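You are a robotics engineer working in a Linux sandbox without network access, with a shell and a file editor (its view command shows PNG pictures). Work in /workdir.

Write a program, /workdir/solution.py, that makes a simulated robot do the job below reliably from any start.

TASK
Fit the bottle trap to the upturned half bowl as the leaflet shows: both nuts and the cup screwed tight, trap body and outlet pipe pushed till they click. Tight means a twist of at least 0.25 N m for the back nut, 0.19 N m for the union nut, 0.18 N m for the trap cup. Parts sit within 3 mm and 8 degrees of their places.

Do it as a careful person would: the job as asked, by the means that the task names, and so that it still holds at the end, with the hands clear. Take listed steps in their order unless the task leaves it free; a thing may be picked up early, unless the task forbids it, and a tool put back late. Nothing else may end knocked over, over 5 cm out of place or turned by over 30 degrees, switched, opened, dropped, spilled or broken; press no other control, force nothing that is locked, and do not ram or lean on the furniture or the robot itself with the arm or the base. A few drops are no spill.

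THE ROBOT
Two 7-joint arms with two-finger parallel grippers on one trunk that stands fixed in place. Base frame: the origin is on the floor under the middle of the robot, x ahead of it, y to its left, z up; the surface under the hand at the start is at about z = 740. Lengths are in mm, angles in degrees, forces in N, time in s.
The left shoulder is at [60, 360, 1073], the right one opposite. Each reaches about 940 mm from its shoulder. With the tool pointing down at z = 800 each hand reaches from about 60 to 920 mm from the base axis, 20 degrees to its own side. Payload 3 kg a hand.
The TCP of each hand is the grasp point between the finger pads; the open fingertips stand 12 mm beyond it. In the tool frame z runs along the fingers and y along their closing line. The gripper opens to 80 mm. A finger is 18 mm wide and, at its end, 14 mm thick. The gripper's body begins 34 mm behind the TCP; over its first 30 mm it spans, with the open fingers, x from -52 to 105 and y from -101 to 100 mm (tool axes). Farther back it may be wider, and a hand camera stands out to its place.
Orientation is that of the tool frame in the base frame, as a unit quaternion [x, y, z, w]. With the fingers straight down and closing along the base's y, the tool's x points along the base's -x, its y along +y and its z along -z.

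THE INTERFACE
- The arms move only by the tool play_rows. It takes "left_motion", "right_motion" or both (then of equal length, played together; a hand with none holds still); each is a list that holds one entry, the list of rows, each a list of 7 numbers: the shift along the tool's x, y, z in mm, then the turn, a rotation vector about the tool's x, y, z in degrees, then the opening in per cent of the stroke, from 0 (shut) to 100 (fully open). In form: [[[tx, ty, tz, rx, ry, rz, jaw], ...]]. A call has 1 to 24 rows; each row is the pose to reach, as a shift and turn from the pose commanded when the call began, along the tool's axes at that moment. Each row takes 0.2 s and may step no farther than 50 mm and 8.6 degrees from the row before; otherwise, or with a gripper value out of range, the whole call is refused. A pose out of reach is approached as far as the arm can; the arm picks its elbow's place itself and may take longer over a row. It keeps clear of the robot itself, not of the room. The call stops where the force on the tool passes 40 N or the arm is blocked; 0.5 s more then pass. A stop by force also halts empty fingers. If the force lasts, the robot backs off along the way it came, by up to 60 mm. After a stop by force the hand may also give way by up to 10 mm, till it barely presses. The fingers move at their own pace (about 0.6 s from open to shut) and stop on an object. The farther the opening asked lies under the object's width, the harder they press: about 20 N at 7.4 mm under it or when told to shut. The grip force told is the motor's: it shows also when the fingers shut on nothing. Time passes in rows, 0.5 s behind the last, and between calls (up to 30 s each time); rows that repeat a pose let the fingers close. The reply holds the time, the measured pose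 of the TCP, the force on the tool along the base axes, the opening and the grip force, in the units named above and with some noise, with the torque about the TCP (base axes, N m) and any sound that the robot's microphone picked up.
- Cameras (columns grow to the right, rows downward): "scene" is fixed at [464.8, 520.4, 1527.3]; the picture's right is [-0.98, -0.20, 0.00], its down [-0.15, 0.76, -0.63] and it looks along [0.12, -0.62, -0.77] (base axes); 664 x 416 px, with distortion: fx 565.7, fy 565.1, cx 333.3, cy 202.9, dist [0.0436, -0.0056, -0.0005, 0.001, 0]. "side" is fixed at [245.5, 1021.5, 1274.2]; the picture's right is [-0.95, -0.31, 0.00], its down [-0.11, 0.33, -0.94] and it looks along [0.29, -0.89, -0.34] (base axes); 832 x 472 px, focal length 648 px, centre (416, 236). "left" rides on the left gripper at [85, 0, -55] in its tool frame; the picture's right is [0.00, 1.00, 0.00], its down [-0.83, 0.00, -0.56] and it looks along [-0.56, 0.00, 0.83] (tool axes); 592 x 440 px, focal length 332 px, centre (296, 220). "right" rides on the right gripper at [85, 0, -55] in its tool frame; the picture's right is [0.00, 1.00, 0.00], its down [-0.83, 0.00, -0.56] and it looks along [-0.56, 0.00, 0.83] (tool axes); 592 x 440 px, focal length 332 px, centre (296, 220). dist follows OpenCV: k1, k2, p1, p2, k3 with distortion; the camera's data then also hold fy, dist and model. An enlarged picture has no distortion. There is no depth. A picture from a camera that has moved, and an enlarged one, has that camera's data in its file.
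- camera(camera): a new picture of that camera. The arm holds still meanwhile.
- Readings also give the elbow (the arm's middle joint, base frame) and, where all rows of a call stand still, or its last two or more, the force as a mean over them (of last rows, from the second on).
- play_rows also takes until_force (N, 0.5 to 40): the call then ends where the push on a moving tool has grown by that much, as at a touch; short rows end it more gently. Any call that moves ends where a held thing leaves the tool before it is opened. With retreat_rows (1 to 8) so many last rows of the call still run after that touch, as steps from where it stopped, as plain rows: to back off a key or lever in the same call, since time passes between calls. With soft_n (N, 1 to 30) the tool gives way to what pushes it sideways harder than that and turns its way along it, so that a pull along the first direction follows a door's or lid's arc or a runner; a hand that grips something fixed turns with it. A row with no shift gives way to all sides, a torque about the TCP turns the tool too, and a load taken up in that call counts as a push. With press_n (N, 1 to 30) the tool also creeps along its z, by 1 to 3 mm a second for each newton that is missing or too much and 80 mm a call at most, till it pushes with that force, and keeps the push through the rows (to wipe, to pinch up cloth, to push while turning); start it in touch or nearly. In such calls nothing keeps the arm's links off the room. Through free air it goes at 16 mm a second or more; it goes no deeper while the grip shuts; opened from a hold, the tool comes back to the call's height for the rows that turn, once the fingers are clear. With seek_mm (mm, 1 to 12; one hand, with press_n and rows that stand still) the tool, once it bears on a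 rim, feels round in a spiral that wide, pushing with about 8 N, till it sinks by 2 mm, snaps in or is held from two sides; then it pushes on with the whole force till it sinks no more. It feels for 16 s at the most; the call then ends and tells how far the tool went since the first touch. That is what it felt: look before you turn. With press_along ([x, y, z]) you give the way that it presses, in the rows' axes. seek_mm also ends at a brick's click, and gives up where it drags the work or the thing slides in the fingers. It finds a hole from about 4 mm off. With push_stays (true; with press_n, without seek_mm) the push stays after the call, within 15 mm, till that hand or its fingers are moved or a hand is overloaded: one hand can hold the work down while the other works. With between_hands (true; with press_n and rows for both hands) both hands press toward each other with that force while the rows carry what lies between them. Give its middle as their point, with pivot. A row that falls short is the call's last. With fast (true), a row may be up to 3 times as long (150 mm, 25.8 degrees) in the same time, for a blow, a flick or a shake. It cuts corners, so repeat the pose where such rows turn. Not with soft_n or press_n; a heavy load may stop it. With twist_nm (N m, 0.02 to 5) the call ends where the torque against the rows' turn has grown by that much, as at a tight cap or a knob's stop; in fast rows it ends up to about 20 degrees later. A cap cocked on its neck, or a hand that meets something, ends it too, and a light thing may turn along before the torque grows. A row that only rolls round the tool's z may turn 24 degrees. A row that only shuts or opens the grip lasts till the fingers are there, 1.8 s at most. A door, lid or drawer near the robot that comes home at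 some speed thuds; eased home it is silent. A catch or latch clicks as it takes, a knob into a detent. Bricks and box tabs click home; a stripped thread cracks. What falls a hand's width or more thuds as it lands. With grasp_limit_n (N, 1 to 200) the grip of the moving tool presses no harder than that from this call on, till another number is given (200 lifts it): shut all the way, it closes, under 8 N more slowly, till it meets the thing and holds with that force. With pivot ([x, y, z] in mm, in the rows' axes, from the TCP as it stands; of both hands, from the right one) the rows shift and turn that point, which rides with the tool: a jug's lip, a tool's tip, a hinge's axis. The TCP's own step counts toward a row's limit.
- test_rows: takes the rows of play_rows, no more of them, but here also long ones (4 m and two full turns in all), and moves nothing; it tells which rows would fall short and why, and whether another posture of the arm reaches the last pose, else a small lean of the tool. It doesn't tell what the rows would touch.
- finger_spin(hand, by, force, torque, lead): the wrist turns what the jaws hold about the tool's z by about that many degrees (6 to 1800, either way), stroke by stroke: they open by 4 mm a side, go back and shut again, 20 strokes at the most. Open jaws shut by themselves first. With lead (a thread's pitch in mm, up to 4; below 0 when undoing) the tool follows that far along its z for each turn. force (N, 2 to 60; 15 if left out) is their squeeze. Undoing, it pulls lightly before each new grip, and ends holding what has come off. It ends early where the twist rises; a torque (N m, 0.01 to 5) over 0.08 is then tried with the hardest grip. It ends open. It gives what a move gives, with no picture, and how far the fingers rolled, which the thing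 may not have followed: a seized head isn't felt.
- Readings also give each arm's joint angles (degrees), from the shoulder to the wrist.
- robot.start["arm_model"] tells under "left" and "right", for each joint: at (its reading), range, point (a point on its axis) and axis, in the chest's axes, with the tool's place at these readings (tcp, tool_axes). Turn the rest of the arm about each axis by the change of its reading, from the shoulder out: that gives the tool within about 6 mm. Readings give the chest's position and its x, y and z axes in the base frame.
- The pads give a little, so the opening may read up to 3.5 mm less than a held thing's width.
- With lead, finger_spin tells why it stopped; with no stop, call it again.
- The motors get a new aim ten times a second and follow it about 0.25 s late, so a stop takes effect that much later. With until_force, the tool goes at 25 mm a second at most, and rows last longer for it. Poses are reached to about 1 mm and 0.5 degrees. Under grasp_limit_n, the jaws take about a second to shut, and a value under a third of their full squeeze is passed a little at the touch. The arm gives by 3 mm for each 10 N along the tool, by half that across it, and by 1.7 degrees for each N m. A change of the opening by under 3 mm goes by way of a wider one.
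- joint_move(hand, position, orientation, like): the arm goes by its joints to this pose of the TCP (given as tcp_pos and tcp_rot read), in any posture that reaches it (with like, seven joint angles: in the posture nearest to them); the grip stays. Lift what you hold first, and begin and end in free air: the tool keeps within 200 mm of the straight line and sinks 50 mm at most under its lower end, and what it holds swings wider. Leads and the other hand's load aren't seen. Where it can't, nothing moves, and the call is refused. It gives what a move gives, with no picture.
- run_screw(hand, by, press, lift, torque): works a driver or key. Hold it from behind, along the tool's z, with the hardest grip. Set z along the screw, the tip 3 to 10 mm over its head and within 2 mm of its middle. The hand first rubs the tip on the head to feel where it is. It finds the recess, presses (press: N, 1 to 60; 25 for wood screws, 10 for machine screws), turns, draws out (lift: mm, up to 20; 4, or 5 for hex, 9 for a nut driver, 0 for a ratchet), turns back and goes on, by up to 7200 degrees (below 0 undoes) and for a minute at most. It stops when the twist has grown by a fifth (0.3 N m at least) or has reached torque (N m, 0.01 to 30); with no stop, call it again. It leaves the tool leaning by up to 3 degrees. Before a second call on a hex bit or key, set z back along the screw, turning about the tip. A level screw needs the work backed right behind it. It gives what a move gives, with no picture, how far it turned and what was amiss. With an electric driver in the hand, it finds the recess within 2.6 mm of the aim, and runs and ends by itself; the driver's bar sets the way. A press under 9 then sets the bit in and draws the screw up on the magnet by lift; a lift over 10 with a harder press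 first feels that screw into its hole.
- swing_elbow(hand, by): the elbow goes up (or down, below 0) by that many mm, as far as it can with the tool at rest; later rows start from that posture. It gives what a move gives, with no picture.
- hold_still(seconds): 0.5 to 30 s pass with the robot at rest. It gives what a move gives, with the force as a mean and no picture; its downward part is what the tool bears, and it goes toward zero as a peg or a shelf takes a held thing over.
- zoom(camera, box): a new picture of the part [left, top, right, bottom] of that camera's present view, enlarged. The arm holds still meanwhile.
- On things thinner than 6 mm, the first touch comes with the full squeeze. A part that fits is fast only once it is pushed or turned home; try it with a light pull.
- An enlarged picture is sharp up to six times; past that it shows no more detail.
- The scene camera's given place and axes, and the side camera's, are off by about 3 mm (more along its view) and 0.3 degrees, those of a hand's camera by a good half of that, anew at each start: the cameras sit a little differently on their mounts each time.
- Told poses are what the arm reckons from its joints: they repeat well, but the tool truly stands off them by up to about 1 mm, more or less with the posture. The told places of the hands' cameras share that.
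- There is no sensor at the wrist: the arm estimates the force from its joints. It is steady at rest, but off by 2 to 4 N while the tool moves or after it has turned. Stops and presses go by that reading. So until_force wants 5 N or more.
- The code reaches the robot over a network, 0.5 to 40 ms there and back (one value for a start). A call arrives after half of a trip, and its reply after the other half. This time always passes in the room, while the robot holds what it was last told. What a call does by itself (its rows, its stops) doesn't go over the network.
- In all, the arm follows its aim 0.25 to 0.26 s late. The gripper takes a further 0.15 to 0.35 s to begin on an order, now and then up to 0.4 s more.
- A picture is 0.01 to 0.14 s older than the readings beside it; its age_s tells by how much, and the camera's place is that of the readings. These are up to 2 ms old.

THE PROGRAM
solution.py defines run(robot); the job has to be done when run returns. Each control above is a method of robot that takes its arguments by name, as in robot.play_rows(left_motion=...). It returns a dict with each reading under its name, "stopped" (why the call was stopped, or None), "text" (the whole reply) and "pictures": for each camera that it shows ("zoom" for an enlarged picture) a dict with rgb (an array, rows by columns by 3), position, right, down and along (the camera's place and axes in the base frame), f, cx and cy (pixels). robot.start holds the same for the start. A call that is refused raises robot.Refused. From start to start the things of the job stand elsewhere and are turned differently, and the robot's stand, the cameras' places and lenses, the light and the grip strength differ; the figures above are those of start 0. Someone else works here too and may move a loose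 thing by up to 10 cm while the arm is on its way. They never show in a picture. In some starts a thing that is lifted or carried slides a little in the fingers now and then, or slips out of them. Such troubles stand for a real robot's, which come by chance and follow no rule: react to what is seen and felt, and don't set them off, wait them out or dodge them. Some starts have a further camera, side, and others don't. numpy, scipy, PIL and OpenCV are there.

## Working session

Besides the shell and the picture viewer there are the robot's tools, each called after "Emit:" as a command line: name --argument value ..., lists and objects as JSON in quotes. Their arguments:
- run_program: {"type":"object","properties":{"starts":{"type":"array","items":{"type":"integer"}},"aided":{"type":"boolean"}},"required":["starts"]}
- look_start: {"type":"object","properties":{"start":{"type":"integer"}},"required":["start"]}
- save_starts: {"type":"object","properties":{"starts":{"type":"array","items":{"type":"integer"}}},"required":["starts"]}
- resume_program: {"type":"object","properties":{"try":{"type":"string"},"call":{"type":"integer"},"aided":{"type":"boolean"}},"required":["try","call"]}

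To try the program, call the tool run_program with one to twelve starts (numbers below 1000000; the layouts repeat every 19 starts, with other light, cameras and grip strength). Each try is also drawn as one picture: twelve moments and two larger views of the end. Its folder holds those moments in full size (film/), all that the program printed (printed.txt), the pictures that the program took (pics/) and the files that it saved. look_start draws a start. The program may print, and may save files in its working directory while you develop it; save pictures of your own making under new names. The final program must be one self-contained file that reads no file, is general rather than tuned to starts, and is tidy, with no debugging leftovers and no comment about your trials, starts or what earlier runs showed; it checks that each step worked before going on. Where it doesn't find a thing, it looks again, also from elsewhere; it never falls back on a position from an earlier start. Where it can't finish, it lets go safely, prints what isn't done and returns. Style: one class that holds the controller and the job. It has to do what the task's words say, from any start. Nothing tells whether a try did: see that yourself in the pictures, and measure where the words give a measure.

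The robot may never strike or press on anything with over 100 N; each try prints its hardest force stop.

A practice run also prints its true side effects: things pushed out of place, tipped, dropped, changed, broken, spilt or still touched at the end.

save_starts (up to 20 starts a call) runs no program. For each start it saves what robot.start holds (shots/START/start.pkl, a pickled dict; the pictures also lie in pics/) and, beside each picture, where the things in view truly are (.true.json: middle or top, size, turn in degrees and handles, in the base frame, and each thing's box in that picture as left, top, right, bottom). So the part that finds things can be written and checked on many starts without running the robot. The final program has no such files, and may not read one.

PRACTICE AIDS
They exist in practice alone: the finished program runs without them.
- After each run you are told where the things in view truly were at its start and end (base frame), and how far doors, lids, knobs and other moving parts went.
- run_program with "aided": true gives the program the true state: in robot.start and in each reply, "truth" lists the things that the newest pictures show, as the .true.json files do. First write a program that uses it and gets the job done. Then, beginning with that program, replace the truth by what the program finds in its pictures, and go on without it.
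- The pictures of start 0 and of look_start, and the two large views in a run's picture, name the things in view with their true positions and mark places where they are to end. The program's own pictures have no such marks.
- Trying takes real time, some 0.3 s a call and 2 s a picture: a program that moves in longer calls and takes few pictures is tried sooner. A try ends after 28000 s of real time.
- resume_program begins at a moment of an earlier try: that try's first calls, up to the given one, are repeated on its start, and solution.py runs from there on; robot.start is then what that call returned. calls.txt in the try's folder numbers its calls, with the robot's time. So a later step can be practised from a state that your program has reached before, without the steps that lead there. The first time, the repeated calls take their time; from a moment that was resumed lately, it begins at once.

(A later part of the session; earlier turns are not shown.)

Emit:
run_program --starts '[100,101,102,103,104,105,106,107,108,109]'

```text
start 100: the program ran to its end; ended at 591 s after 351 calls; force stops 0; side effects: none; picture: runs/050_start100/film.png
truly, at the start (base frame, mm): upturned half bowl middle [667.0, -83.0, 793.0], turned -89.0 degrees; rubber washer middle [573.0, 146.0, 751.0], turned -92.0 degrees; fibre washer middle [663.0, 143.0, 750.0], turned -92.0 degrees; flanged seal middle [666.0, 56.0, 748.0], turned 17.0 degrees; flanged tailpiece middle [753.0, -220.0, 771.0], turned 77.0 degrees; dip tube middle [462.0, 24.0, 774.0], turned 43.0 degrees; cup seal middle [753.0, 139.0, 751.0], turned -92.0 degrees; back nut middle [470.0, 132.0, 747.0], turned 75.0 degrees; union nut middle [815.0, -318.0, 751.0], turned -1.0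 degrees; trap body middle [649.0, -283.0, 777.0], turned -87.0 degrees; trap cup middle [469.0, -117.0, 764.0], turned -173.0 degrees; outlet pipe middle [444.0, -265.0, 777.0], turned -150.0 degrees; blue filter cartridge middle [595.0, 262.0, 782.0], turned -90.0 degrees; fine filter middle [457.0, -405.0, 769.0], turned -90.0 degrees; sump seal middle [555.0, -405.0, 751.0], turned -90.0 degrees; white filter cartridge middle [685.0, 262.0, 782.0], turned -90.0 degrees
truly, at the end (base frame, mm): upturned half bowl middle [661.0, -64.0, 793.0], turned -101.0 degrees; rubber washer middle [660.0, -64.0, 812.0], turned -105.0 degrees; fibre washer middle [661.0, -64.0, 816.0], turned -157.0 degrees; flanged seal middle [666.0, 56.0, 748.0], turned 17.0 degrees; flanged tailpiece middle [753.0, -220.0, 771.0], turned 77.0 degrees; dip tube middle [462.0, 24.0, 774.0], turned 43.0 degrees; back nut middle [661.0, -64.0, 825.0], turned 52.0 degrees; union nut middle [815.0, -318.0, 751.0], turned -1.0 degrees; trap body middle [649.0, -283.0, 777.0], turned -87.0 degrees; trap cup middle [469.0, -117.0, 764.0], turned -173.0 degrees; outlet pipe middle [444.0, -265.0, 777.0], turned -150.0 degrees; fine filter middle [457.0, -405.0, 769.0], turned -90.0 degrees; spray arm middle [460.0, -605.0, 750.0], turned -90.0 degrees; blue nozzle middle [537.0, -515.0, 747.0], turned -90.0 degrees; pressure gauge middle [570.0, 495.0, 763.0], turned -90.0 degrees; orange nozzle middle [537.0, -575.0, 749.0], turned -90.0 degrees
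Fitted: the rubber washer.
Trying again: the fibre washer would not go on.
Fitted: the fibre washer.
Stopped: the fingers did not get hold of the back nut. Not done: back nut, flanged seal, tailpiece, union nut, trap body, cup seal, dip tube, trap cup, outlet pipe.

start 101: the program ran to its end; ended at 474 s after 275 calls; force stops 0; side effects: none; picture: runs/050_start101/film.png
truly, at the start (base frame, mm): upturned half bowl middle [681.0, -23.0, 793.0], turned -87.0 degrees; rubber washer middle [634.0, 203.0, 751.0], turned -88.0 degrees; fibre washer middle [724.0, 205.0, 750.0], turned -88.0 degrees; flanged seal middle [499.0, -7.0, 748.0], turned 176.0 degrees; flanged tailpiece middle [781.0, -158.0, 771.0], turned -3.0 degrees; dip tube middle [572.0, 113.0, 774.0], turned -105.0 degrees; cup seal middle [814.0, 208.0, 751.0], turned -88.0 degrees; back nut middle [543.0, 189.0, 747.0], turned -74.0 degrees; union nut middle [866.0, -279.0, 751.0], turned -114.0 degrees; trap body middle [676.0, -212.0, 777.0], turned -80.0 degrees; trap cup middle [526.0, -267.0, 764.0], turned -129.0 degrees; outlet pipe middle [492.0, -145.0, 777.0], turned 156.0 degrees; fine filter middle [507.0, -355.0, 769.0], turned -90.0 degrees; sump seal middle [605.0, -355.0, 751.0], turned -90.0 degrees; seal rest middle [605.0, -355.0, 744.0], turned -90.0 degrees; blue filter cartridge middle [645.0, 312.0, 782.0], turned -90.0 degrees
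truly, at the end (base frame, mm): upturned half bowl middle [668.0, 10.0, 793.0], turned -93.0 degrees; rubber washer middle [668.0, 11.0, 812.0], turned -138.0 degrees; fibre washer middle [668.0, 11.0, 816.0], turned -125.0 degrees; flanged seal middle [499.0, -7.0, 748.0], turned 176.0 degrees; flanged tailpiece middle [781.0, -158.0, 771.0], turned -3.0 degrees; dip tube middle [571.0, 115.0, 774.0], turned -104.0 degrees; cup seal middle [815.0, 208.0, 751.0], turned -88.0 degrees; back nut middle [668.0, 10.0, 825.0], turned -93.0 degrees; union nut middle [866.0, -279.0, 751.0], turned -114.0 degrees; trap body middle [676.0, -212.0, 777.0], turned -80.0 degrees; trap cup middle [526.0, -267.0, 764.0], turned -129.0 degrees; outlet pipe middle [492.0, -145.0, 777.0], turned 156.0 degrees; spray arm middle [510.0, -555.0, 750.0], turned -90.0 degrees; fine filter middle [507.0, -355.0, 769.0], turned -90.0 degrees; orange nozzle middle [587.0, -525.0, 749.0], turned -90.0 degrees; blue nozzle middle [587.0, -465.0, 747.0], turned -90.0 degrees
Fitted: the rubber washer.
Fitted: the fibre washer.
Stopped: the fingers did not get hold of the back nut. Not done: back nut, flanged seal, tailpiece, union nut, trap body, cup seal, dip tube, trap cup, outlet pipe.

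start 102: the program ran to its end; ended at 474 s after 276 calls; force stops 0; side effects: none; picture: runs/050_start102/film.png
truly, at the start (base frame, mm): upturned half bowl middle [685.0, -24.0, 793.0], turned -91.0 degrees; rubber washer middle [599.0, 157.0, 751.0], turned -92.0 degrees; fibre washer middle [689.0, 153.0, 750.0], turned -92.0 degrees; flanged seal middle [460.0, -141.0, 748.0], turned -161.0 degrees; flanged tailpiece middle [788.0, -202.0, 771.0], turned -60.0 degrees; dip tube middle [502.0, -29.0, 774.0], turned 117.0 degrees; cup seal middle [779.0, 150.0, 751.0], turned -92.0 degrees; back nut middle [504.0, 112.0, 747.0], turned -92.0 degrees; union nut middle [780.0, -315.0, 751.0], turned -88.0 degrees; trap body middle [686.0, -208.0, 777.0], turned -112.0 degrees; trap cup middle [558.0, -308.0, 764.0], turned -118.0 degrees; outlet pipe middle [545.0, -171.0, 777.0], turned -145.0 degrees; blue filter cartridge middle [645.0, 262.0, 782.0], turned -90.0 degrees; fine filter middle [507.0, -405.0, 769.0], turned -90.0 degrees; washer rest middle [689.0, 153.0, 744.0], turned -92.0 degrees; white filter cartridge middle [735.0, 262.0, 782.0], turned -90.0 degrees
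truly, at the end (base frame, mm): upturned half bowl middle [679.0, 15.0, 793.0], turned -97.0 degrees; rubber washer middle [679.0, 15.0, 812.0], turned -108.0 degrees; fibre washer middle [679.0, 16.0, 816.0], turned -118.0 degrees; flanged seal middle [460.0, -141.0, 748.0], turned -161.0 degrees; flanged tailpiece middle [788.0, -202.0, 771.0], turned -60.0 degrees; dip tube middle [502.0, -29.0, 774.0], turned 117.0 degrees; cup seal middle [778.0, 150.0, 751.0], turned -92.0 degrees; back nut middle [679.0, 15.0, 825.0], turned -105.0 degrees; union nut middle [780.0, -315.0, 751.0], turned -88.0 degrees; trap body middle [686.0, -208.0, 777.0], turned -112.0 degrees; trap cup middle [558.0, -308.0, 764.0], turned -118.0 degrees; outlet pipe middle [545.0, -171.0, 777.0], turned -145.0 degrees; fine filter middle [507.0, -405.0, 769.0], turned -90.0 degrees; spray arm middle [510.0, -605.0, 750.0], turned -90.0 degrees; blue nozzle middle [587.0, -515.0, 747.0], turned -90.0 degrees; orange nozzle middle [587.0, -575.0, 749.0], turned -90.0 degrees
Fitted: the rubber washer.
Fitted: the fibre washer.
Stopped: the fingers did not get hold of the back nut. Not done: back nut, flanged seal, tailpiece, union nut, trap body, cup seal, dip tube, trap cup, outlet pipe.

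start 103: the program ran to its end; ended at 1826 s after 1188 calls; force stops 0; side effects: none; picture: runs/050_start103/film.png
truly, at the start (base frame, mm): upturned half bowl middle [662.0, -63.0, 793.0], turned -89.0 degrees; rubber washer middle [562.0, 143.0, 751.0], turned -106.0 degrees; fibre washer middle [648.0, 118.0, 750.0], turned -106.0 degrees; flanged seal middle [468.0, -93.0, 748.0], turned 113.0 degrees; flanged tailpiece middle [852.0, -217.0, 771.0], turned -56.0 degrees; dip tube middle [629.0, -242.0, 774.0], turned -179.0 degrees; cup seal middle [735.0, 94.0, 751.0], turned -106.0 degrees; back nut middle [466.0, 44.0, 747.0], turned -12.0 degrees; union nut middle [865.0, -330.0, 751.0], turned -91.0 degrees; trap body middle [714.0, -280.0, 777.0], turned -70.0 degrees; trap cup middle [570.0, -310.0, 764.0], turned 98.0 degrees; outlet pipe middle [561.0, -206.0, 777.0], turned -58.0 degrees; fine filter middle [507.0, -405.0, 769.0], turned -90.0 degrees; washer rest middle [648.0, 118.0, 744.0], turned -106.0 degrees; blue filter cartridge middle [645.0, 262.0, 782.0], turned -90.0 degrees; sump seal middle [605.0, -405.0, 751.0], turned -90.0 degrees
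truly, at the end (base frame, mm): upturned half bowl middle [658.0, -65.0, 793.0], turned -107.0 degrees; rubber washer middle [658.0, -66.0, 812.0], turned -125.0 degrees; fibre washer middle [658.0, -65.0, 816.0], turned -126.0 degrees; flanged seal middle [658.0, -65.0, 845.0], turned 30.0 degrees; flanged tailpiece middle [658.0, -66.0, 879.0], turned -140.0 degrees; dip tube middle [659.0, -66.0, 949.0], turned 104.0 degrees; cup seal middle [658.0, -65.0, 950.0], turned 171.0 degrees; back nut middle [658.0, -65.0, 825.0], turned -44.0 degrees; union nut middle [658.0, -65.0, 845.0], turned -101.0 degrees; trap body middle [634.0, -63.0, 924.0], turned 175.0 degrees; trap cup middle [658.0, -66.0, 975.0], turned -164.0 degrees; outlet pipe middle [561.0, -206.0, 777.0], turned -58.0 degrees; fine filter middle [507.0, -405.0, 769.0], turned -90.0 degrees; spray arm middle [510.0, -605.0, 750.0], turned -90.0 degrees; blue nozzle middle [587.0, -515.0, 747.0], turned -90.0 degrees; orange nozzle middle [587.0, -575.0, 749.0], turned -90.0 degrees
Fitted: the rubber washer.
Fitted: the fibre washer.
The back nut is tight at 0.45 N m.
Fitted: the back nut.
Looking again: the flanged seal did not come between the fingers.
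Fitted: the flanged seal.
Fitted: the tailpiece.
The union nut is tight at 0.42 N m.
Fitted: the union nut.
Fitted: the trap body, with a click.
Fitted: the cup seal.
Fitted: the dip tube.
Stopped: the trap cup did not come tight. Not done: trap cup, outlet pipe.

start 104: the program ran to its end; ended at 1391 s after 863 calls; force stops 0; side effects: none; picture: runs/050_start104/film.png
truly, at the start (base frame, mm): upturned half bowl middle [631.0, -26.0, 793.0], turned -93.0 degrees; rubber washer middle [557.0, 209.0, 751.0], turned -90.0 degrees; fibre washer middle [647.0, 209.0, 750.0], turned -90.0 degrees; flanged seal middle [643.0, 130.0, 748.0], turned -173.0 degrees; flanged tailpiece middle [739.0, -160.0, 771.0], turned 80.0 degrees; dip tube middle [548.0, -165.0, 774.0], turned -98.0 degrees; cup seal middle [737.0, 209.0, 751.0], turned -90.0 degrees; back nut middle [462.0, 123.0, 747.0], turned -111.0 degrees; union nut middle [833.0, -259.0, 751.0], turned -41.0 degrees; trap body middle [635.0, -189.0, 777.0], turned -90.0 degrees; trap cup middle [527.0, -278.0, 764.0], turned 94.0 degrees; outlet pipe middle [459.0, -192.0, 777.0], turned 153.0 degrees; fine filter middle [457.0, -355.0, 769.0], turned -90.0 degrees; sump seal middle [555.0, -355.0, 751.0], turned -90.0 degrees; seal rest middle [555.0, -355.0, 744.0], turned -90.0 degrees; blue filter cartridge middle [595.0, 312.0, 782.0], turned -90.0 degrees
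truly, at the end (base frame, mm): upturned half bowl middle [628.0, -18.0, 793.0], turned -138.0 degrees; rubber washer middle [628.0, -18.0, 812.0], turned -136.0 degrees; fibre washer middle [628.0, -18.0, 816.0], turned -144.0 degrees; flanged seal middle [628.0, -18.0, 845.0], turned 144.0 degrees; flanged tailpiece middle [628.0, -19.0, 879.0], turned 37.0 degrees; dip tube middle [628.0, -19.0, 949.0], turned -99.0 degrees; cup seal middle [628.0, -19.0, 950.0], turned -141.0 degrees; back nut middle [628.0, -18.0, 825.0], turned -170.0 degrees; union nut middle [628.0, -18.0, 844.0], turned -166.0 degrees; trap body middle [610.0, -35.0, 924.0], turned -138.0 degrees; trap cup middle [628.0, -19.0, 975.0], turned -99.0 degrees; outlet pipe middle [586.0, -57.0, 982.0], turned 153.0 degrees; spray arm middle [460.0, -555.0, 750.0], turned -90.0 degrees; fine filter middle [457.0, -355.0, 769.0], turned -90.0 degrees; orange nozzle middle [537.0, -525.0, 749.0], turned -90.0 degrees; pressure gauge middle [570.0, 545.0, 763.0], turned -90.0 degrees
Fitted: the rubber washer.
Fitted: the fibre washer.
The back nut is tight at 0.35 N m.
Fitted: the back nut.
Fitted: the flanged seal.
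Fitted: the tailpiece.
The union nut is tight at 0.41 N m.
Fitted: the union nut.
Fitted: the trap body, with a click.
Fitted: the cup seal.
Fitted: the dip tube.
The trap cup is tight at 0.39 N m.
Fitted: the trap cup.
Fitted: the outlet pipe, with a click.

start 105: the program ran to its end; ended at 773 s after 446 calls; force stops 1, the hardest at 40 N; side effects: none; picture: runs/050_start105/film.png
truly, at the start (base frame, mm): upturned half bowl middle [650.0, 61.0, 793.0], turned -81.0 degrees; rubber washer middle [661.0, 254.0, 751.0], turned -89.0 degrees; fibre washer middle [751.0, 255.0, 750.0], turned -89.0 degrees; flanged seal middle [452.0, -36.0, 748.0], turned 57.0 degrees; flanged tailpiece middle [751.0, -95.0, 771.0], turned -165.0 degrees; dip tube middle [422.0, 39.0, 774.0], turned -60.0 degrees; cup seal middle [841.0, 256.0, 751.0], turned -89.0 degrees; back nut middle [428.0, 155.0, 747.0], turned 64.0 degrees; union nut middle [759.0, -212.0, 751.0], turned -89.0 degrees; trap body middle [644.0, -176.0, 777.0], turned -83.0 degrees; trap cup middle [511.0, -177.0, 764.0], turned 140.0 degrees; outlet pipe middle [426.0, -196.0, 777.0], turned -172.0 degrees; fine filter middle [457.0, -305.0, 769.0], turned -90.0 degrees; sump seal middle [555.0, -305.0, 751.0], turned -90.0 degrees; seal rest middle [555.0, -305.0, 744.0], turned -90.0 degrees; blue filter cartridge middle [595.0, 362.0, 782.0], turned -90.0 degrees
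truly, at the end (base frame, mm): upturned half bowl middle [648.0, 66.0, 793.0], turned -88.0 degrees; rubber washer middle [648.0, 66.0, 812.0], turned -96.0 degrees; fibre washer middle [648.0, 66.0, 816.0], turned -97.0 degrees; flanged seal middle [648.0, 66.0, 845.0], turned 51.0 degrees; flanged tailpiece middle [648.0, 66.0, 879.0], turned -168.0 degrees; dip tube middle [422.0, 39.0, 774.0], turned -60.0 degrees; cup seal middle [841.0, 256.0, 751.0], turned -89.0 degrees; back nut middle [648.0, 66.0, 825.0], turned 43.0 degrees; union nut middle [648.0, 66.0, 845.0], turned -78.0 degrees; trap body middle [644.0, -176.0, 777.0], turned -83.0 degrees; trap cup middle [511.0, -177.0, 764.0], turned 140.0 degrees; outlet pipe middle [426.0, -196.0, 777.0], turned -172.0 degrees; sump seal middle [555.0, -305.0, 751.0], turned -90.0 degrees; seal rest middle [555.0, -305.0, 744.0], turned -90.0 degrees; fine filter middle [457.0, -305.0, 769.0], turned -90.0 degrees; washer rest middle [751.0, 255.0, 744.0], turned -89.0 degrees
Fitted: the rubber washer.
Fitted: the fibre washer.
Looking again: the back nut did not come between the fingers.
The back nut is tight at 0.62 N m.
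Fitted: the back nut.
Fitted: the flanged seal.
Fitted: the tailpiece.
Stopped: the right hand did not get to [646.  65. 851.]. Not done: union nut, trap body, cup seal, dip tube, trap cup, outlet pipe.
While standing down: the right arm is stuck.

start 106: the program ran to its end; ended at 1447 s after 908 calls; force stops 0; side effects: none; picture: runs/050_start106/film.png
truly, at the start (base frame, mm): upturned half bowl middle [635.0, -24.0, 793.0], turned 86.0 degrees; rubber washer middle [551.0, 140.0, 751.0], turned -87.0 degrees; fibre washer middle [640.0, 144.0, 750.0], turned -87.0 degrees; flanged seal middle [439.0, -72.0, 748.0], turned 62.0 degrees; flanged tailpiece middle [734.0, -171.0, 771.0], turned -98.0 degrees; dip tube middle [441.0, -171.0, 774.0], turned 64.0 degrees; cup seal middle [730.0, 148.0, 751.0], turned -87.0 degrees; back nut middle [418.0, 139.0, 747.0], turned -139.0 degrees; union nut middle [742.0, -267.0, 751.0], turned -93.0 degrees; trap body middle [621.0, -207.0, 777.0], turned 173.0 degrees; trap cup middle [475.0, -266.0, 764.0], turned -22.0 degrees; outlet pipe middle [571.0, -314.0, 777.0], turned 59.0 degrees; blue filter cartridge middle [595.0, 262.0, 782.0], turned -90.0 degrees; white filter cartridge middle [685.0, 262.0, 782.0], turned -90.0 degrees; fine filter middle [457.0, -405.0, 769.0], turned -90.0 degrees; sump seal middle [555.0, -405.0, 751.0], turned -90.0 degrees
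truly, at the end (base frame, mm): upturned half bowl middle [632.0, -23.0, 793.0], turned 61.0 degrees; rubber washer middle [632.0, -23.0, 812.0], turned -113.0 degrees; fibre washer middle [632.0, -23.0, 816.0], turned -114.0 degrees; flanged seal middle [632.0, -23.0, 845.0], turned 44.0 degrees; flanged tailpiece middle [633.0, -23.0, 879.0], turned -116.0 degrees; dip tube middle [632.0, -23.0, 949.0], turned 58.0 degrees; cup seal middle [632.0, -24.0, 950.0], turned -97.0 degrees; back nut middle [632.0, -23.0, 825.0], turned -177.0 degrees; union nut middle [632.0, -23.0, 844.0], turned 160.0 degrees; trap body middle [621.0, -44.0, 924.0], turned -120.0 degrees; trap cup middle [633.0, -23.0, 975.0], turned 151.0 degrees; outlet pipe middle [604.0, -73.0, 982.0], turned 39.0 degrees; fine filter middle [457.0, -405.0, 769.0], turned -90.0 degrees; spray arm middle [460.0, -605.0, 750.0], turned -90.0 degrees; blue nozzle middle [537.0, -515.0, 747.0], turned -90.0 degrees; orange nozzle middle [537.0, -575.0, 749.0], turned -90.0 degrees
Fitted: the rubber washer.
Fitted: the fibre washer.
The back nut is tight at 0.73 N m.
Fitted: the back nut.
Fitted: the flanged seal.
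Fitted: the tailpiece.
The union nut is tight at 0.54 N m.
Fitted: the union nut.
Fitted: the trap body, with a click.
Trying again: the left hand did not get to [729. 145. 770.].
Trying again: the right hand did not get to [725. 145. 855.].
Fitted: the cup seal.
Fitted: the dip tube.
The trap cup is tight at 0.30 N m.
Fitted: the trap cup.
Fitted: the outlet pipe, with a click.

start 107: the program ran to its end; ended at 1191 s after 733 calls; force stops 0; side effects: none; picture: runs/050_start107/film.png
truly, at the start (base frame, mm): upturned half bowl middle [648.0, -41.0, 793.0], turned -80.0 degrees; rubber washer middle [539.0, 155.0, 751.0], turned -88.0 degrees; fibre washer middle [629.0, 157.0, 750.0], turned -88.0 degrees; flanged seal middle [418.0, -18.0, 748.0], turned -112.0 degrees; flanged tailpiece middle [738.0, -199.0, 771.0], turned 64.0 degrees; dip tube middle [544.0, -206.0, 774.0], turned -64.0 degrees; cup seal middle [719.0, 160.0, 751.0], turned -88.0 degrees; back nut middle [396.0, 120.0, 747.0], turned -86.0 degrees; union nut middle [750.0, -306.0, 751.0], turned -83.0 degrees; trap body middle [635.0, -261.0, 777.0], turned -95.0 degrees; trap cup middle [506.0, -305.0, 764.0], turned -66.0 degrees; outlet pipe middle [460.0, -123.0, 777.0], turned 164.0 degrees; fine filter middle [457.0, -405.0, 769.0], turned -90.0 degrees; blue filter cartridge middle [595.0, 262.0, 782.0], turned -90.0 degrees; white filter cartridge middle [685.0, 262.0, 782.0], turned -90.0 degrees; sump seal middle [555.0, -405.0, 751.0], turned -90.0 degrees
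truly, at the end (base frame, mm): upturned half bowl middle [645.0, -38.0, 793.0], turned -107.0 degrees; rubber washer middle [645.0, -38.0, 812.0], turned -115.0 degrees; fibre washer middle [645.0, -38.0, 816.0], turned -115.0 degrees; flanged seal middle [646.0, -38.0, 845.0], turned -139.0 degrees; flanged tailpiece middle [646.0, -38.0, 879.0], turned 38.0 degrees; dip tube middle [646.0, -38.0, 949.0], turned -66.0 degrees; cup seal middle [646.0, -38.0, 950.0], turned -110.0 degrees; back nut middle [645.0, -38.0, 825.0], turned -123.0 degrees; union nut middle [645.0, -38.0, 844.0], turned 168.0 degrees; trap body middle [639.0, -61.0, 924.0], turned -107.0 degrees; trap cup middle [646.0, -38.0, 975.0], turned 101.0 degrees; outlet pipe middle [629.0, -93.0, 982.0], turned 164.0 degrees; fine filter middle [457.0, -405.0, 769.0], turned -90.0 degrees; spray arm middle [460.0, -605.0, 750.0], turned -90.0 degrees; blue nozzle middle [537.0, -515.0, 747.0], turned -90.0 degrees; orange nozzle middle [537.0, -575.0, 749.0], turned -90.0 degrees
Fitted: the rubber washer.
Fitted: the fibre washer.
The back nut is tight at 0.47 N m.
Fitted: the back nut.
Fitted: the flanged seal.
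Fitted: the tailpiece.
The union nut is tight at 0.31 N m.
Fitted: the union nut.
Fitted: the trap body, with a click.
Fitted: the cup seal.
Fitted: the dip tube.
The trap cup is tight at 0.42 N m.
Fitted: the trap cup.
Fitted: the outlet pipe, with a click.

start 108: the program ran to its end; ended at 501 s after 286 calls; force stops 0; side effects: none; picture: runs/050_start108/film.png
truly, at the start (base frame, mm): upturned half bowl middle [638.0, 49.0, 793.0], turned -93.0 degrees; rubber washer middle [525.0, 225.0, 751.0], turned -83.0 degrees; fibre washer middle [614.0, 235.0, 750.0], turned -83.0 degrees; flanged seal middle [441.0, 155.0, 748.0], turned -177.0 degrees; flanged tailpiece middle [770.0, -130.0, 771.0], turned 154.0 degrees; dip tube middle [451.0, 69.0, 774.0], turned -53.0 degrees; cup seal middle [703.0, 246.0, 751.0], turned -83.0 degrees; back nut middle [429.0, 249.0, 747.0], turned -25.0 degrees; union nut middle [430.0, -206.0, 751.0], turned -58.0 degrees; trap body middle [675.0, -122.0, 777.0], turned 71.0 degrees; trap cup middle [460.0, -119.0, 764.0], turned 3.0 degrees; outlet pipe middle [533.0, -182.0, 777.0], turned -3.0 degrees; sump seal middle [555.0, -305.0, 751.0], turned -90.0 degrees; blue filter cartridge middle [595.0, 362.0, 782.0], turned -90.0 degrees; flat screen middle [695.0, -305.0, 750.0], turned -90.0 degrees; seal rest middle [555.0, -305.0, 744.0], turned -90.0 degrees
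truly, at the end (base frame, mm): upturned half bowl middle [622.0, 82.0, 793.0], turned -102.0 degrees; rubber washer middle [623.0, 83.0, 812.0], turned -92.0 degrees; fibre washer middle [622.0, 83.0, 816.0], turned -93.0 degrees; flanged seal middle [441.0, 155.0, 748.0], turned -177.0 degrees; flanged tailpiece middle [770.0, -130.0, 771.0], turned 154.0 degrees; dip tube middle [451.0, 69.0, 774.0], turned -53.0 degrees; cup seal middle [702.0, 246.0, 751.0], turned -83.0 degrees; back nut middle [622.0, 82.0, 825.0], turned -45.0 degrees; union nut middle [430.0, -206.0, 751.0], turned -58.0 degrees; trap body middle [675.0, -122.0, 777.0], turned 71.0 degrees; trap cup middle [460.0, -119.0, 764.0], turned 3.0 degrees; outlet pipe middle [533.0, -182.0, 777.0], turned -3.0 degrees; spray arm middle [460.0, -505.0, 750.0], turned -90.0 degrees; blue nozzle middle [537.0, -535.0, 747.0], turned -90.0 degrees; orange nozzle middle [537.0, -475.0, 749.0], turned -90.0 degrees; bridge link middle [570.0, 516.0, 763.0], turned -90.0 degrees
Fitted: the rubber washer.
Fitted: the fibre washer.
Stopped: the fingers did not get hold of the back nut. Not done: back nut, flanged seal, tailpiece, union nut, trap body, cup seal, dip tube, trap cup, outlet pipe.

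start 109: the program crashed; ended at 192 s after 112 calls; force stops 0; side effects: wa dip is still touched; picture: runs/050_start109/film.png
truly, at the start (base frame, mm): upturned half bowl middle [723.0, -170.0, 793.0], turned -89.0 degrees; rubber washer middle [654.0, 42.0, 751.0], turned -89.0 degrees; fibre washer middle [744.0, 43.0, 750.0], turned -89.0 degrees; flanged seal middle [539.0, -28.0, 748.0], turned 103.0 degrees; flanged tailpiece middle [864.0, -337.0, 771.0], turned -78.0 degrees; dip tube middle [716.0, -32.0, 774.0], turned -144.0 degrees; cup seal middle [834.0, 45.0, 751.0], turned -89.0 degrees; back nut middle [544.0, 62.0, 747.0], turned -24.0 degrees; union nut middle [553.0, -332.0, 751.0], turned -124.0 degrees; trap body middle [762.0, -368.0, 777.0], turned -77.0 degrees; trap cup middle [550.0, -435.0, 764.0], turned 98.0 degrees; outlet pipe middle [534.0, -142.0, 777.0], turned 26.0 degrees; blue filter cartridge middle [695.0, 162.0, 782.0], turned -90.0 degrees; outlet elbow middle [670.0, 243.0, 763.0], turned -90.0 degrees; fine filter middle [557.0, -505.0, 769.0], turned -90.0 degrees; white filter cartridge middle [785.0, 162.0, 782.0], turned -90.0 degrees
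truly, at the end (base frame, mm): upturned half bowl middle [723.0, -170.0, 793.0], turned -89.0 degrees; rubber washer middle [723.0, -170.0, 812.0], turned -89.0 degrees; fibre washer middle [744.0, 43.0, 750.0], turned -89.0 degrees; flanged seal middle [539.0, -28.0, 748.0], turned 103.0 degrees; flanged tailpiece middle [864.0, -337.0, 771.0], turned -78.0 degrees; dip tube middle [716.0, -32.0, 804.0], turned -144.0 degrees; cup seal middle [835.0, 45.0, 751.0], turned -89.0 degrees; back nut middle [544.0, 62.0, 747.0], turned -24.0 degrees; union nut middle [553.0, -332.0, 751.0], turned -124.0 degrees; trap body middle [762.0, -368.0, 777.0], turned -77.0 degrees; trap cup middle [550.0, -435.0, 764.0], turned 98.0 degrees; outlet pipe middle [534.0, -142.0, 777.0], turned 26.0 degrees; washer rest middle [745.0, 43.0, 744.0], turned -89.0 degrees; blue filter cartridge middle [695.0, 162.0, 782.0], turned -90.0 degrees; white filter cartridge middle [785.0, 162.0, 782.0], turned -90.0 degrees; black filter cartridge middle [875.0, 162.0, 782.0], turned -90.0 degrees
Fitted: the rubber washer.
Traceback (most recent call last):
  File "solution.py", line 1588, in run
    TrapFitter(robot).work()
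    ~~~~~~~~~~~~~~~~~~~~~~^^
  File "solution.py", line 1579, in work
    self.fit_part(name)
    ~~~~~~~~~~~~~^^^^^^
  File "solution.py", line 1555, in fit_part
    self.bring(name)
    ~~~~~~~~~~^^^^^^
  File "solution.py", line 1539, in bring
    self.prepare(name)
    ~~~~~~~~~~~~^^^^^^
  File "solution.py", line 1228, in prepare
    self.set_down(elsewhere=True)
    ~~~~~~~~~~~~~^^^^^^^^^^^^^^^^
  File "solution.py", line 1209, in set_down
    spot, yaw = self.free_spot() if elsewhere or not self.held['origin'] else self.held['origin']
                ~~~~~~~~~~~~~~^^
  File "solution.py", line 1189, in free_spot
    crowded, hand, ways = crowding(self.obstacles()), hand_points(round(self.held['width']) + 12), []
                                                                  ~~~~~^^^^^^^^^^^^^^^^^^^^
TypeError: type numpy.ndarray doesn't define __round__ method
```

```bash
cd /workdir; ls runs/050_start101 runs/050_start101/film; tail -75 runs/050_start101/calls.txt | awk '{printf "%s:%s ", $1,$2} END{print ""}'; sed -n 165,200p runs/050_start101/calls.txt | awk '{printf "%s:%s:%s ", $1,$2,substr($4,1,4)} END{print ""}'; diff <(sed -n '/def wrench_pose/,/# ---- the steps/p' dev/m2_044.bak) <(sed -n '/def wrench_pose/,/def measure_swivel/p' dev/m2.py); grep -n "BACK_NUT" dev/m2_044.bak dev/m1_044.bak dev/m2.py| head
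```

```text
runs/050_start101:
calls.txt
film
film.png
pics
printed.txt
solution.py

runs/050_start101/film:
00_0s.png
01_22s.png
02_40s.png
03_62s.png
04_89s.png
05_138s.png
06_172s.png
07_206s.png
08_265s.png
09_335s.png
10_392s.png
11_474s.png
201:371.7 202:373.0 203:374.1 204:376.4 205:377.6 206:378.5 207:379.4 208:381.7 209:382.7 210:383.8 211:384.9 212:386.0 213:387.1 214:388.8 215:390.2 216:391.1 217:392.1 218:394.4 219:395.5 220:396.6 221:398.4 222:399.7 223:400.6 224:401.5 225:403.8 226:404.8 227:405.9 228:407.0 229:408.1 230:410.6 231:411.5 232:412.4 233:413.4 234:415.3 235:416.4 236:417.5 237:419.7 238:420.9 239:421.8 240:422.7 241:425.0 242:425.9 243:427.1 244:428.2 245:429.3 246:431.4 247:432.8 248:433.7 249:434.6 250:436.4 251:437.5 252:438.6 253:440.7 254:442.3 255:443.4 256:444.4 257:446.1 258:447.0 259:448.1 260:450.0 261:451.4 262:452.4 263:453.8 264:455.7 265:456.8 266:457.9 267:459.0 268:460.2 269:461.3 270:464.0 271:465.7 272:466.4 273:467.7 274:473.2 275:473.9 
165:274.6:play 166:276.4:play 167:281.7:play 168:283.6:play 169:288.9:play 170:290.1:play 171:292.1:play 172:297.4:play 173:299.1:play 174:304.4:play 175:305.6:play 176:307.1:play 177:312.4:play 178:314.3:play 179:319.6:play 180:320.7:play 181:322.2:play 182:327.6:play 183:329.5:play 184:334.8:play 185:335.9:play 186:338.0:play 187:343.3:play 188:345.0:play 189:350.3:play 190:351.4:play 191:352.9:play 192:357.6:play 193:359.4:play 194:360.5:play 195:363.2:play 196:364.3:play 197:366.6:play 198:367.8:play 199:368.7:play 200:369.6:play 
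13c13
<     def swing(self, name, yaw, **options):
---
>     def swing(self, name, yaw, sink=0.0, **options):
17c17
<         return self.play([self.wrench_pose(name, step[1]) for step in steps + steps[-1:]], **options)
---
>         return self.play([self.wrench_pose(name, step[1], -sink) for step in steps + steps[-1:]], **options)
19,22c19,21
<     def stroke(self, name, start, *turns):
<         """Takes hold at a yaw and makes these turns, clockwise; gives their sum and the mean twist after them."""
<         self.swing(name, start)
<         self.arrive(*self.wrench_pose(name, start), .8)
---
>     def take_hold(self, name, yaw):
>         self.swing(name, yaw)
>         self.arrive(*self.wrench_pose(name, yaw), .8)
27c26,32
<         options, twists = dict(press_n=8, twist_nm=.7) if turns[0] > 25 else dict(press_n=11), []
---
> 
>     def stroke(self, name, start, *turns, **options):
>         """Takes hold at a yaw and makes these turns, clockwise; gives their sum and the mean twist after them."""
>         self.take_hold(name, start)
>         twists = []
>         if 'press_n' in options:
>             options['press_along'] = [float(x) for x in -self.tcp()[1][2]]
29c34
<             self.swing(name, yaw, press_along=[float(x) for x in -self.tcp()[1][2]], **options)
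---
>             self.swing(name, yaw, **options)
36c41,44
<         """Runs a nut or the cup down the free part of its thread, in long strokes."""
---
>         """Runs a nut or the cup down the free part of its thread, in long strokes.
> 
>         The cup is started with a light hand, as a firm one would work the body off its catch.
>         """
39c47,51
<             turned, _ = self.stroke(name, first, min(thread['free'] - total, first - last))
---
>             light = name == CUP and total < 600
>             if name == CUP:
>                 self.set_jaws(PARTS[name]['width'] + 11, grasp_limit_n=LIGHT_GRIP if light else 200)
>             options = dict(sink=2) if light else dict(press_n=8, twist_nm=.7)
>             turned, _ = self.stroke(name, first, min(thread['free'] - total, first - last), **options)
46c58
<         """Goes on in short strokes and tells whether the part came tight.
---
>         """Goes on in short strokes and gives the twist at which the part is tight, or None if it never is.
49a62
>         The grip is limited, so that the fingers slip before the bowl is dragged round.
52,53c65,67
<         for _ in range(45):
<             _, twist = self.stroke(name, yaw, 11, 3, 3)
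---
>         self.set_jaws(PARTS[name]['width'] + 11, grasp_limit_n=25)
>         for _ in range(70):
>             _, twist = self.stroke(name, yaw, 11, 3, 3, press_n=11)
55,57c69,71
<                 return True
<             proof = max(0, proof - self.stroke(name, yaw - 17, -4, -2, -2)[1] - .13) if twist > .2 else 0
<         return False
---
>                 return twist
>             proof = max(0, proof - self.stroke(name, yaw - 17, -4, -2, -2, press_n=11)[1] - .13) if twist > .2 else 0
>         return None
75c89
<             tight = self.tighten(name, entry + 10)
---
>             twist = self.tighten(name, entry + 10)
77c91
<             self.move(*self.wrench_pose(name, self.pose()[1], back), step=15)
---
>             self.move(*self.wrench_pose(name, self.pose()[1], back), step=15, grasp_limit_n=200)
80c94
<         if not tight:
---
>         if twist is None:
81a96
>         print(f'The {name} is tight at {twist:.2f} N m.')
83c98
<     # ---- the steps
---
>     def measure_swivel(self):
dev/m2_044.bak:83:    BACK_NUT: dict(tight=.25, start=17, free=1420, lean=0, hold=16.5, short=0),
dev/m1_044.bak:52:WASTE, RUBBER, FIBRE, BACK_NUT, SEAL = 'waste', 'rubber washer', 'fibre washer', 'back nut', 'flanged seal'
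dev/m1_044.bak:60:    BACK_NUT: kit_part(((23.9, 0), (30, 0), (30, 3), (28.4, 3), (28.4, 14), (23.9, 14)), (.74, .79, .83), 8, 57, 3.5, WASTE, 10),
dev/m2.py:132:    BACK_NUT: dict(tight=.25, start=17, free=1420, lean=0, hold=16.5, short=0),
```

View /workdir/runs/050_start101/film.png

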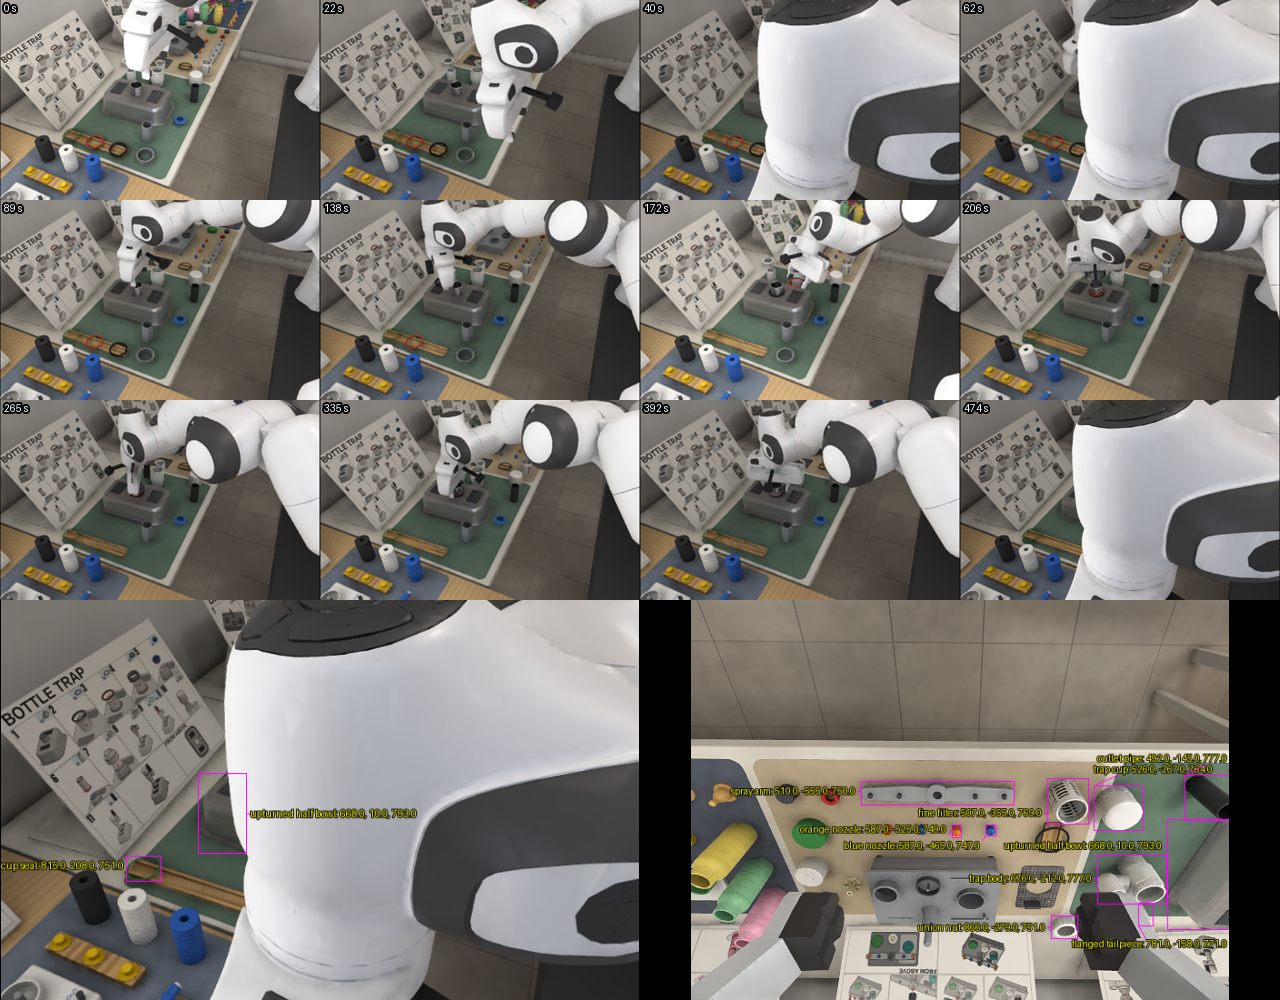

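View /workdir/runs/050_start105/film.png

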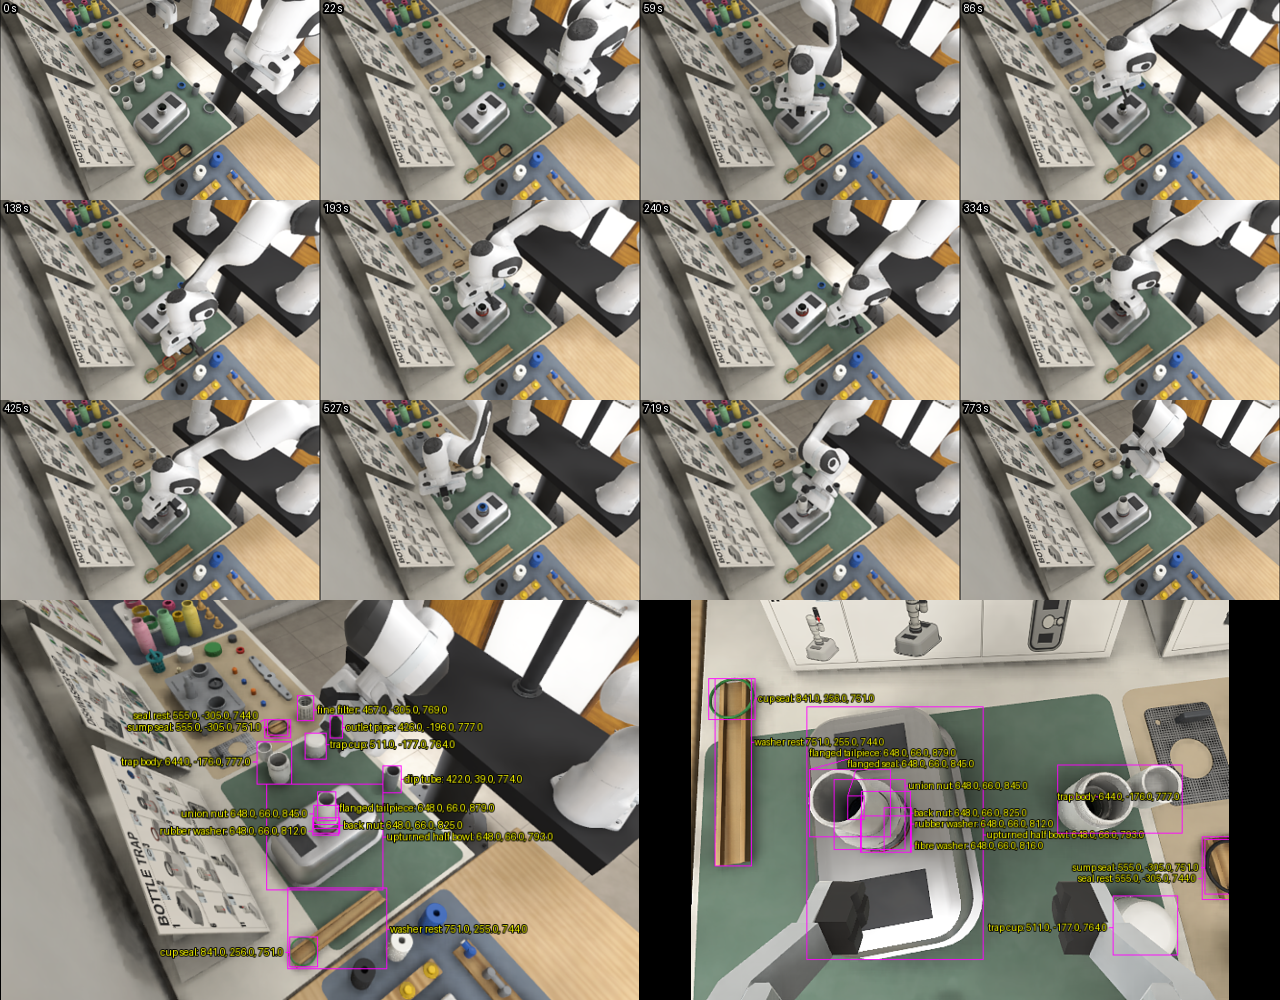

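```bash
cd /workdir; tail -62 runs/050_start105/calls.txt | awk 'NR>1{printf "%s:%.1f%s ", $1,$2-p,($4=="play_rows"?"":substr($4,1,4))} {p=$2} END{print ""}'; for r in 044_start5{1,4,7,8,9} 044_start60 044_start5{0,2,3,5,6} 044_start49; do [ -f runs/$r/log.txt ] || continue; echo "== $r g=$(grep -m1 "'press_n': 11" runs/$r/log.txt | sed 's/.* g \([0-9.]*\).*/\1/') pecks: back $(grep -c 'stroke (back nut.* 11 3 3' runs/$r/log.txt) union $(grep -c 'stroke (union nut.* 11 3 3' runs/$r/log.txt) cup $(grep -c 'stroke (trap cup.* 11 3 3' runs/$r/log.txt)"; grep -E "measure_bowl \[|  bowl \[" runs/$r/log.txt | grep -v fit | sed 's/waste.*//' | cut -c1-70 | tr '\n' ' '; echo; done; for r in $(ls -d runs/0[34]*); do n=$(ls $r/pics 2>/dev/null | grep -c png); s=$(grep -c 'stroke (union' $r/log.txt 2>/dev/null); p=$(grep -c STROKE_PICS\ = $r/solution.py 2>/dev/null); [ "${s:-0}" -gt 0 ] && echo -n "$r:$n:$s:$p "; done; echo; ls runs/050_start105/pics | tail -8; for s in 3 4 6 7; do awk '{printf "%s ", ($4=="play_rows"?"":$1":"$2)}' runs/050_start10$s/calls.txt | tr -s ' ' | tr ' ' '\n' | awk -F: 'NF==2{if($2-t>100)printf "gap %d-%d (%d calls) ", t,$2,$1-c; t=$2;c=$1} END{print ""}'; done
```

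```text
386:1.8 387:2.7 388:1.1 389:1.5 390:2.7 391:1.9 392:2.7 393:1.1 394:1.5 395:2.7 396:2.0 397:2.7 398:1.1 399:2.0 400:2.7 401:1.9 402:2.7 403:1.1 404:1.1 405:1.5 406:2.8 407:1.7 408:2.7 409:1.1 410:1.5 411:2.7 412:1.8 413:2.7 414:1.1 415:1.8 416:2.7 417:2.3 418:2.7 419:1.1 420:1.5 421:2.8 422:1.9 423:2.7 424:1.1 425:2.0 426:2.8 427:1.9 428:2.8 429:1.1 430:2.0 431:2.7 432:2.0 433:3.0 434:1.1 435:2.0 436:1.3 437:1.3 438:1.1 439:0.7 440:0.7 441:0.7 442:0.7 443:0.7 444:1.5 445:1.5 446:1.2 
== 044_start51 g=37.7 pecks: back 4 union 14 cup 16
[72 108.4]   bowl [637.61  49.02 810.  ] -92.6650957607912  [239 474.2] measure_bowl [635.88  51.09 810.  ] -106.1  [578 1039.5] measure_bowl [631.6  52.6 810. ] -146.4  [859 1496.7] measure_bowl [631.76  54.55 810.  ] -147.1  [876 1522.4] measure_bowl [633.39  55.64 810.  ] -147.4  [881 1527.1] measure_bowl [633.23  55.61 810.  ] -147.4  [886 1531.9] measure_bowl [633.47  55.68 810.  ] -147.4  [891 1536.5] measure_bowl [633.38  55.54 810.  ] -147.4  [910 1574.2] measure_bowl [633.38  55.74 810.  ] -147.4  [915 1578.7] measure_bowl [633.23  55.7  810.  ] -147.4  [920 1583.4] measure_bowl [633.62  55.71 810.  ] -147.4  [925 1588.1] measure_bowl [633.46  55.43 810.  ] -147.4  [946 1627.8] measure_bowl [633.45  55.49 810.  ] -147.4  [951 1632.6] measure_bowl [633.17  55.79 810.  ] -147.4  [956 1637.3] measure_bowl [633.26  55.66 810.  ] -147.4  [961 1641.8] measure_bowl [633.12  55.96 810.  ] -147.4  [979 1678.3] measure_bowl [633.35  55.74 810.  ] -147.4  [984 1682.9] measure_bowl [633.19  55.85 810.  ] -147.4  [989 1687.6] measure_bowl [633.25  55.87 810.  ] -147.4  [994 1692.3] measure_bowl [633.15  55.76 810.  ] -147.4  
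== 044_start54 g=29.0 pecks: back 4 union 13 cup 16
[72 115.4]   bowl [609.93 -14.73 810.  ] -90.0551678330888  [261 529.6] measure_bowl [608.9  -10.28 810.  ] -91.5  [581 1050.5] measure_bowl [604.82  -5.89 810.  ] -107.3  [873 1516.0] measure_bowl [604.58  -5.97 810.  ] -107.2  
== 044_start57 g=29.2 pecks: back 4 union 25 cup 15
[72 106.3]   bowl [602.35 -73.38 810.  ] -88.1446940805287  [243 477.9] measure_bowl [602.3  -68.36 810.  ] -92.2  [726 1233.0] measure_bowl [598.74 -65.26 810.  ] -141.8  [813 1393.0] measure_bowl [599.92 -65.69 810.  ] -141.5  [1007 1692.4] measure_bowl [599.5  -64.44 810.  ] -144.1  
== 044_start58 g= pecks: back 0 union 0 cup 0
[69 99.1]   bowl [640.53  60.7  810.  ] -79.52952829355269  
== 044_start59 g=19.9 pecks: back 16 union 18 cup 0
[72 107.1]   bowl [659.6  -15.14 810.  ] -90.15511842930323  [350 626.9] measure_bowl [658.76  -8.83 810.  ] -93.6  [750 1256.4] measure_bowl [655.9   -7.54 810.  ] -111.0  
== 044_start60 g= pecks: back 0 union 0 cup 0

== 044_start50 g=43.3 pecks: back 7 union 33 cup 14
[70 102.9]   bowl [647.56 -40.76 810.  ] -80.43059438027313  [289 569.4] measure_bowl [645.68 -41.04 810.  ] -99.6  [877 1447.9] measure_bowl [641.81 -36.62 810.  ] -105.0  [1139 1874.2] measure_bowl [640.53 -36.91 810.  ] -105.1  
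== 044_start52 g= pecks: back 0 union 0 cup 0

== 044_start53 g=43.7 pecks: back 5 union 14 cup 0
[72 113.4]   bowl [ 622.18 -164.2   810.  ] -92.1742172355107  [266 523.6] measure_bowl [ 621.06 -166.12  810.  ] -100.3  
== 044_start55 g= pecks: back 0 union 0 cup 0

== 044_start56 g= pecks: back 0 union 0 cup 0

== 044_start49 g= pecks: back 0 union 0 cup 0

runs/031_start44:88:28:0 runs/031_start45:131:71:0 runs/031_start46:99:36:0 runs/031_start48:137:84:0 runs/032_start48:62:56:0 runs/033_start48:34:34:0 runs/036_start48:28:3:0 runs/037_start48:30:7:0 runs/043_start48:130:92:0 runs/044_start50:171:66:0 runs/044_start51:186:36:0 runs/044_start53:94:33:0 runs/044_start54:136:33:0 runs/044_start57:159:53:0 runs/044_start59:138:43:0 
372_right.json
372_right.png
381_zoom.json
381_zoom.png
382_zoom.json
382_zoom.png
395_zoom.json
395_zoom.png
gap 239-496 (134 calls) gap 629-869 (139 calls) 
gap 257-511 (136 calls) gap 626-1027 (269 calls) gap 1193-1347 (84 calls) 
gap 233-443 (102 calls) gap 556-988 (296 calls) gap 1190-1394 (125 calls) 
gap 220-408 (88 calls) gap 528-847 (206 calls) gap 996-1151 (85 calls) 
```

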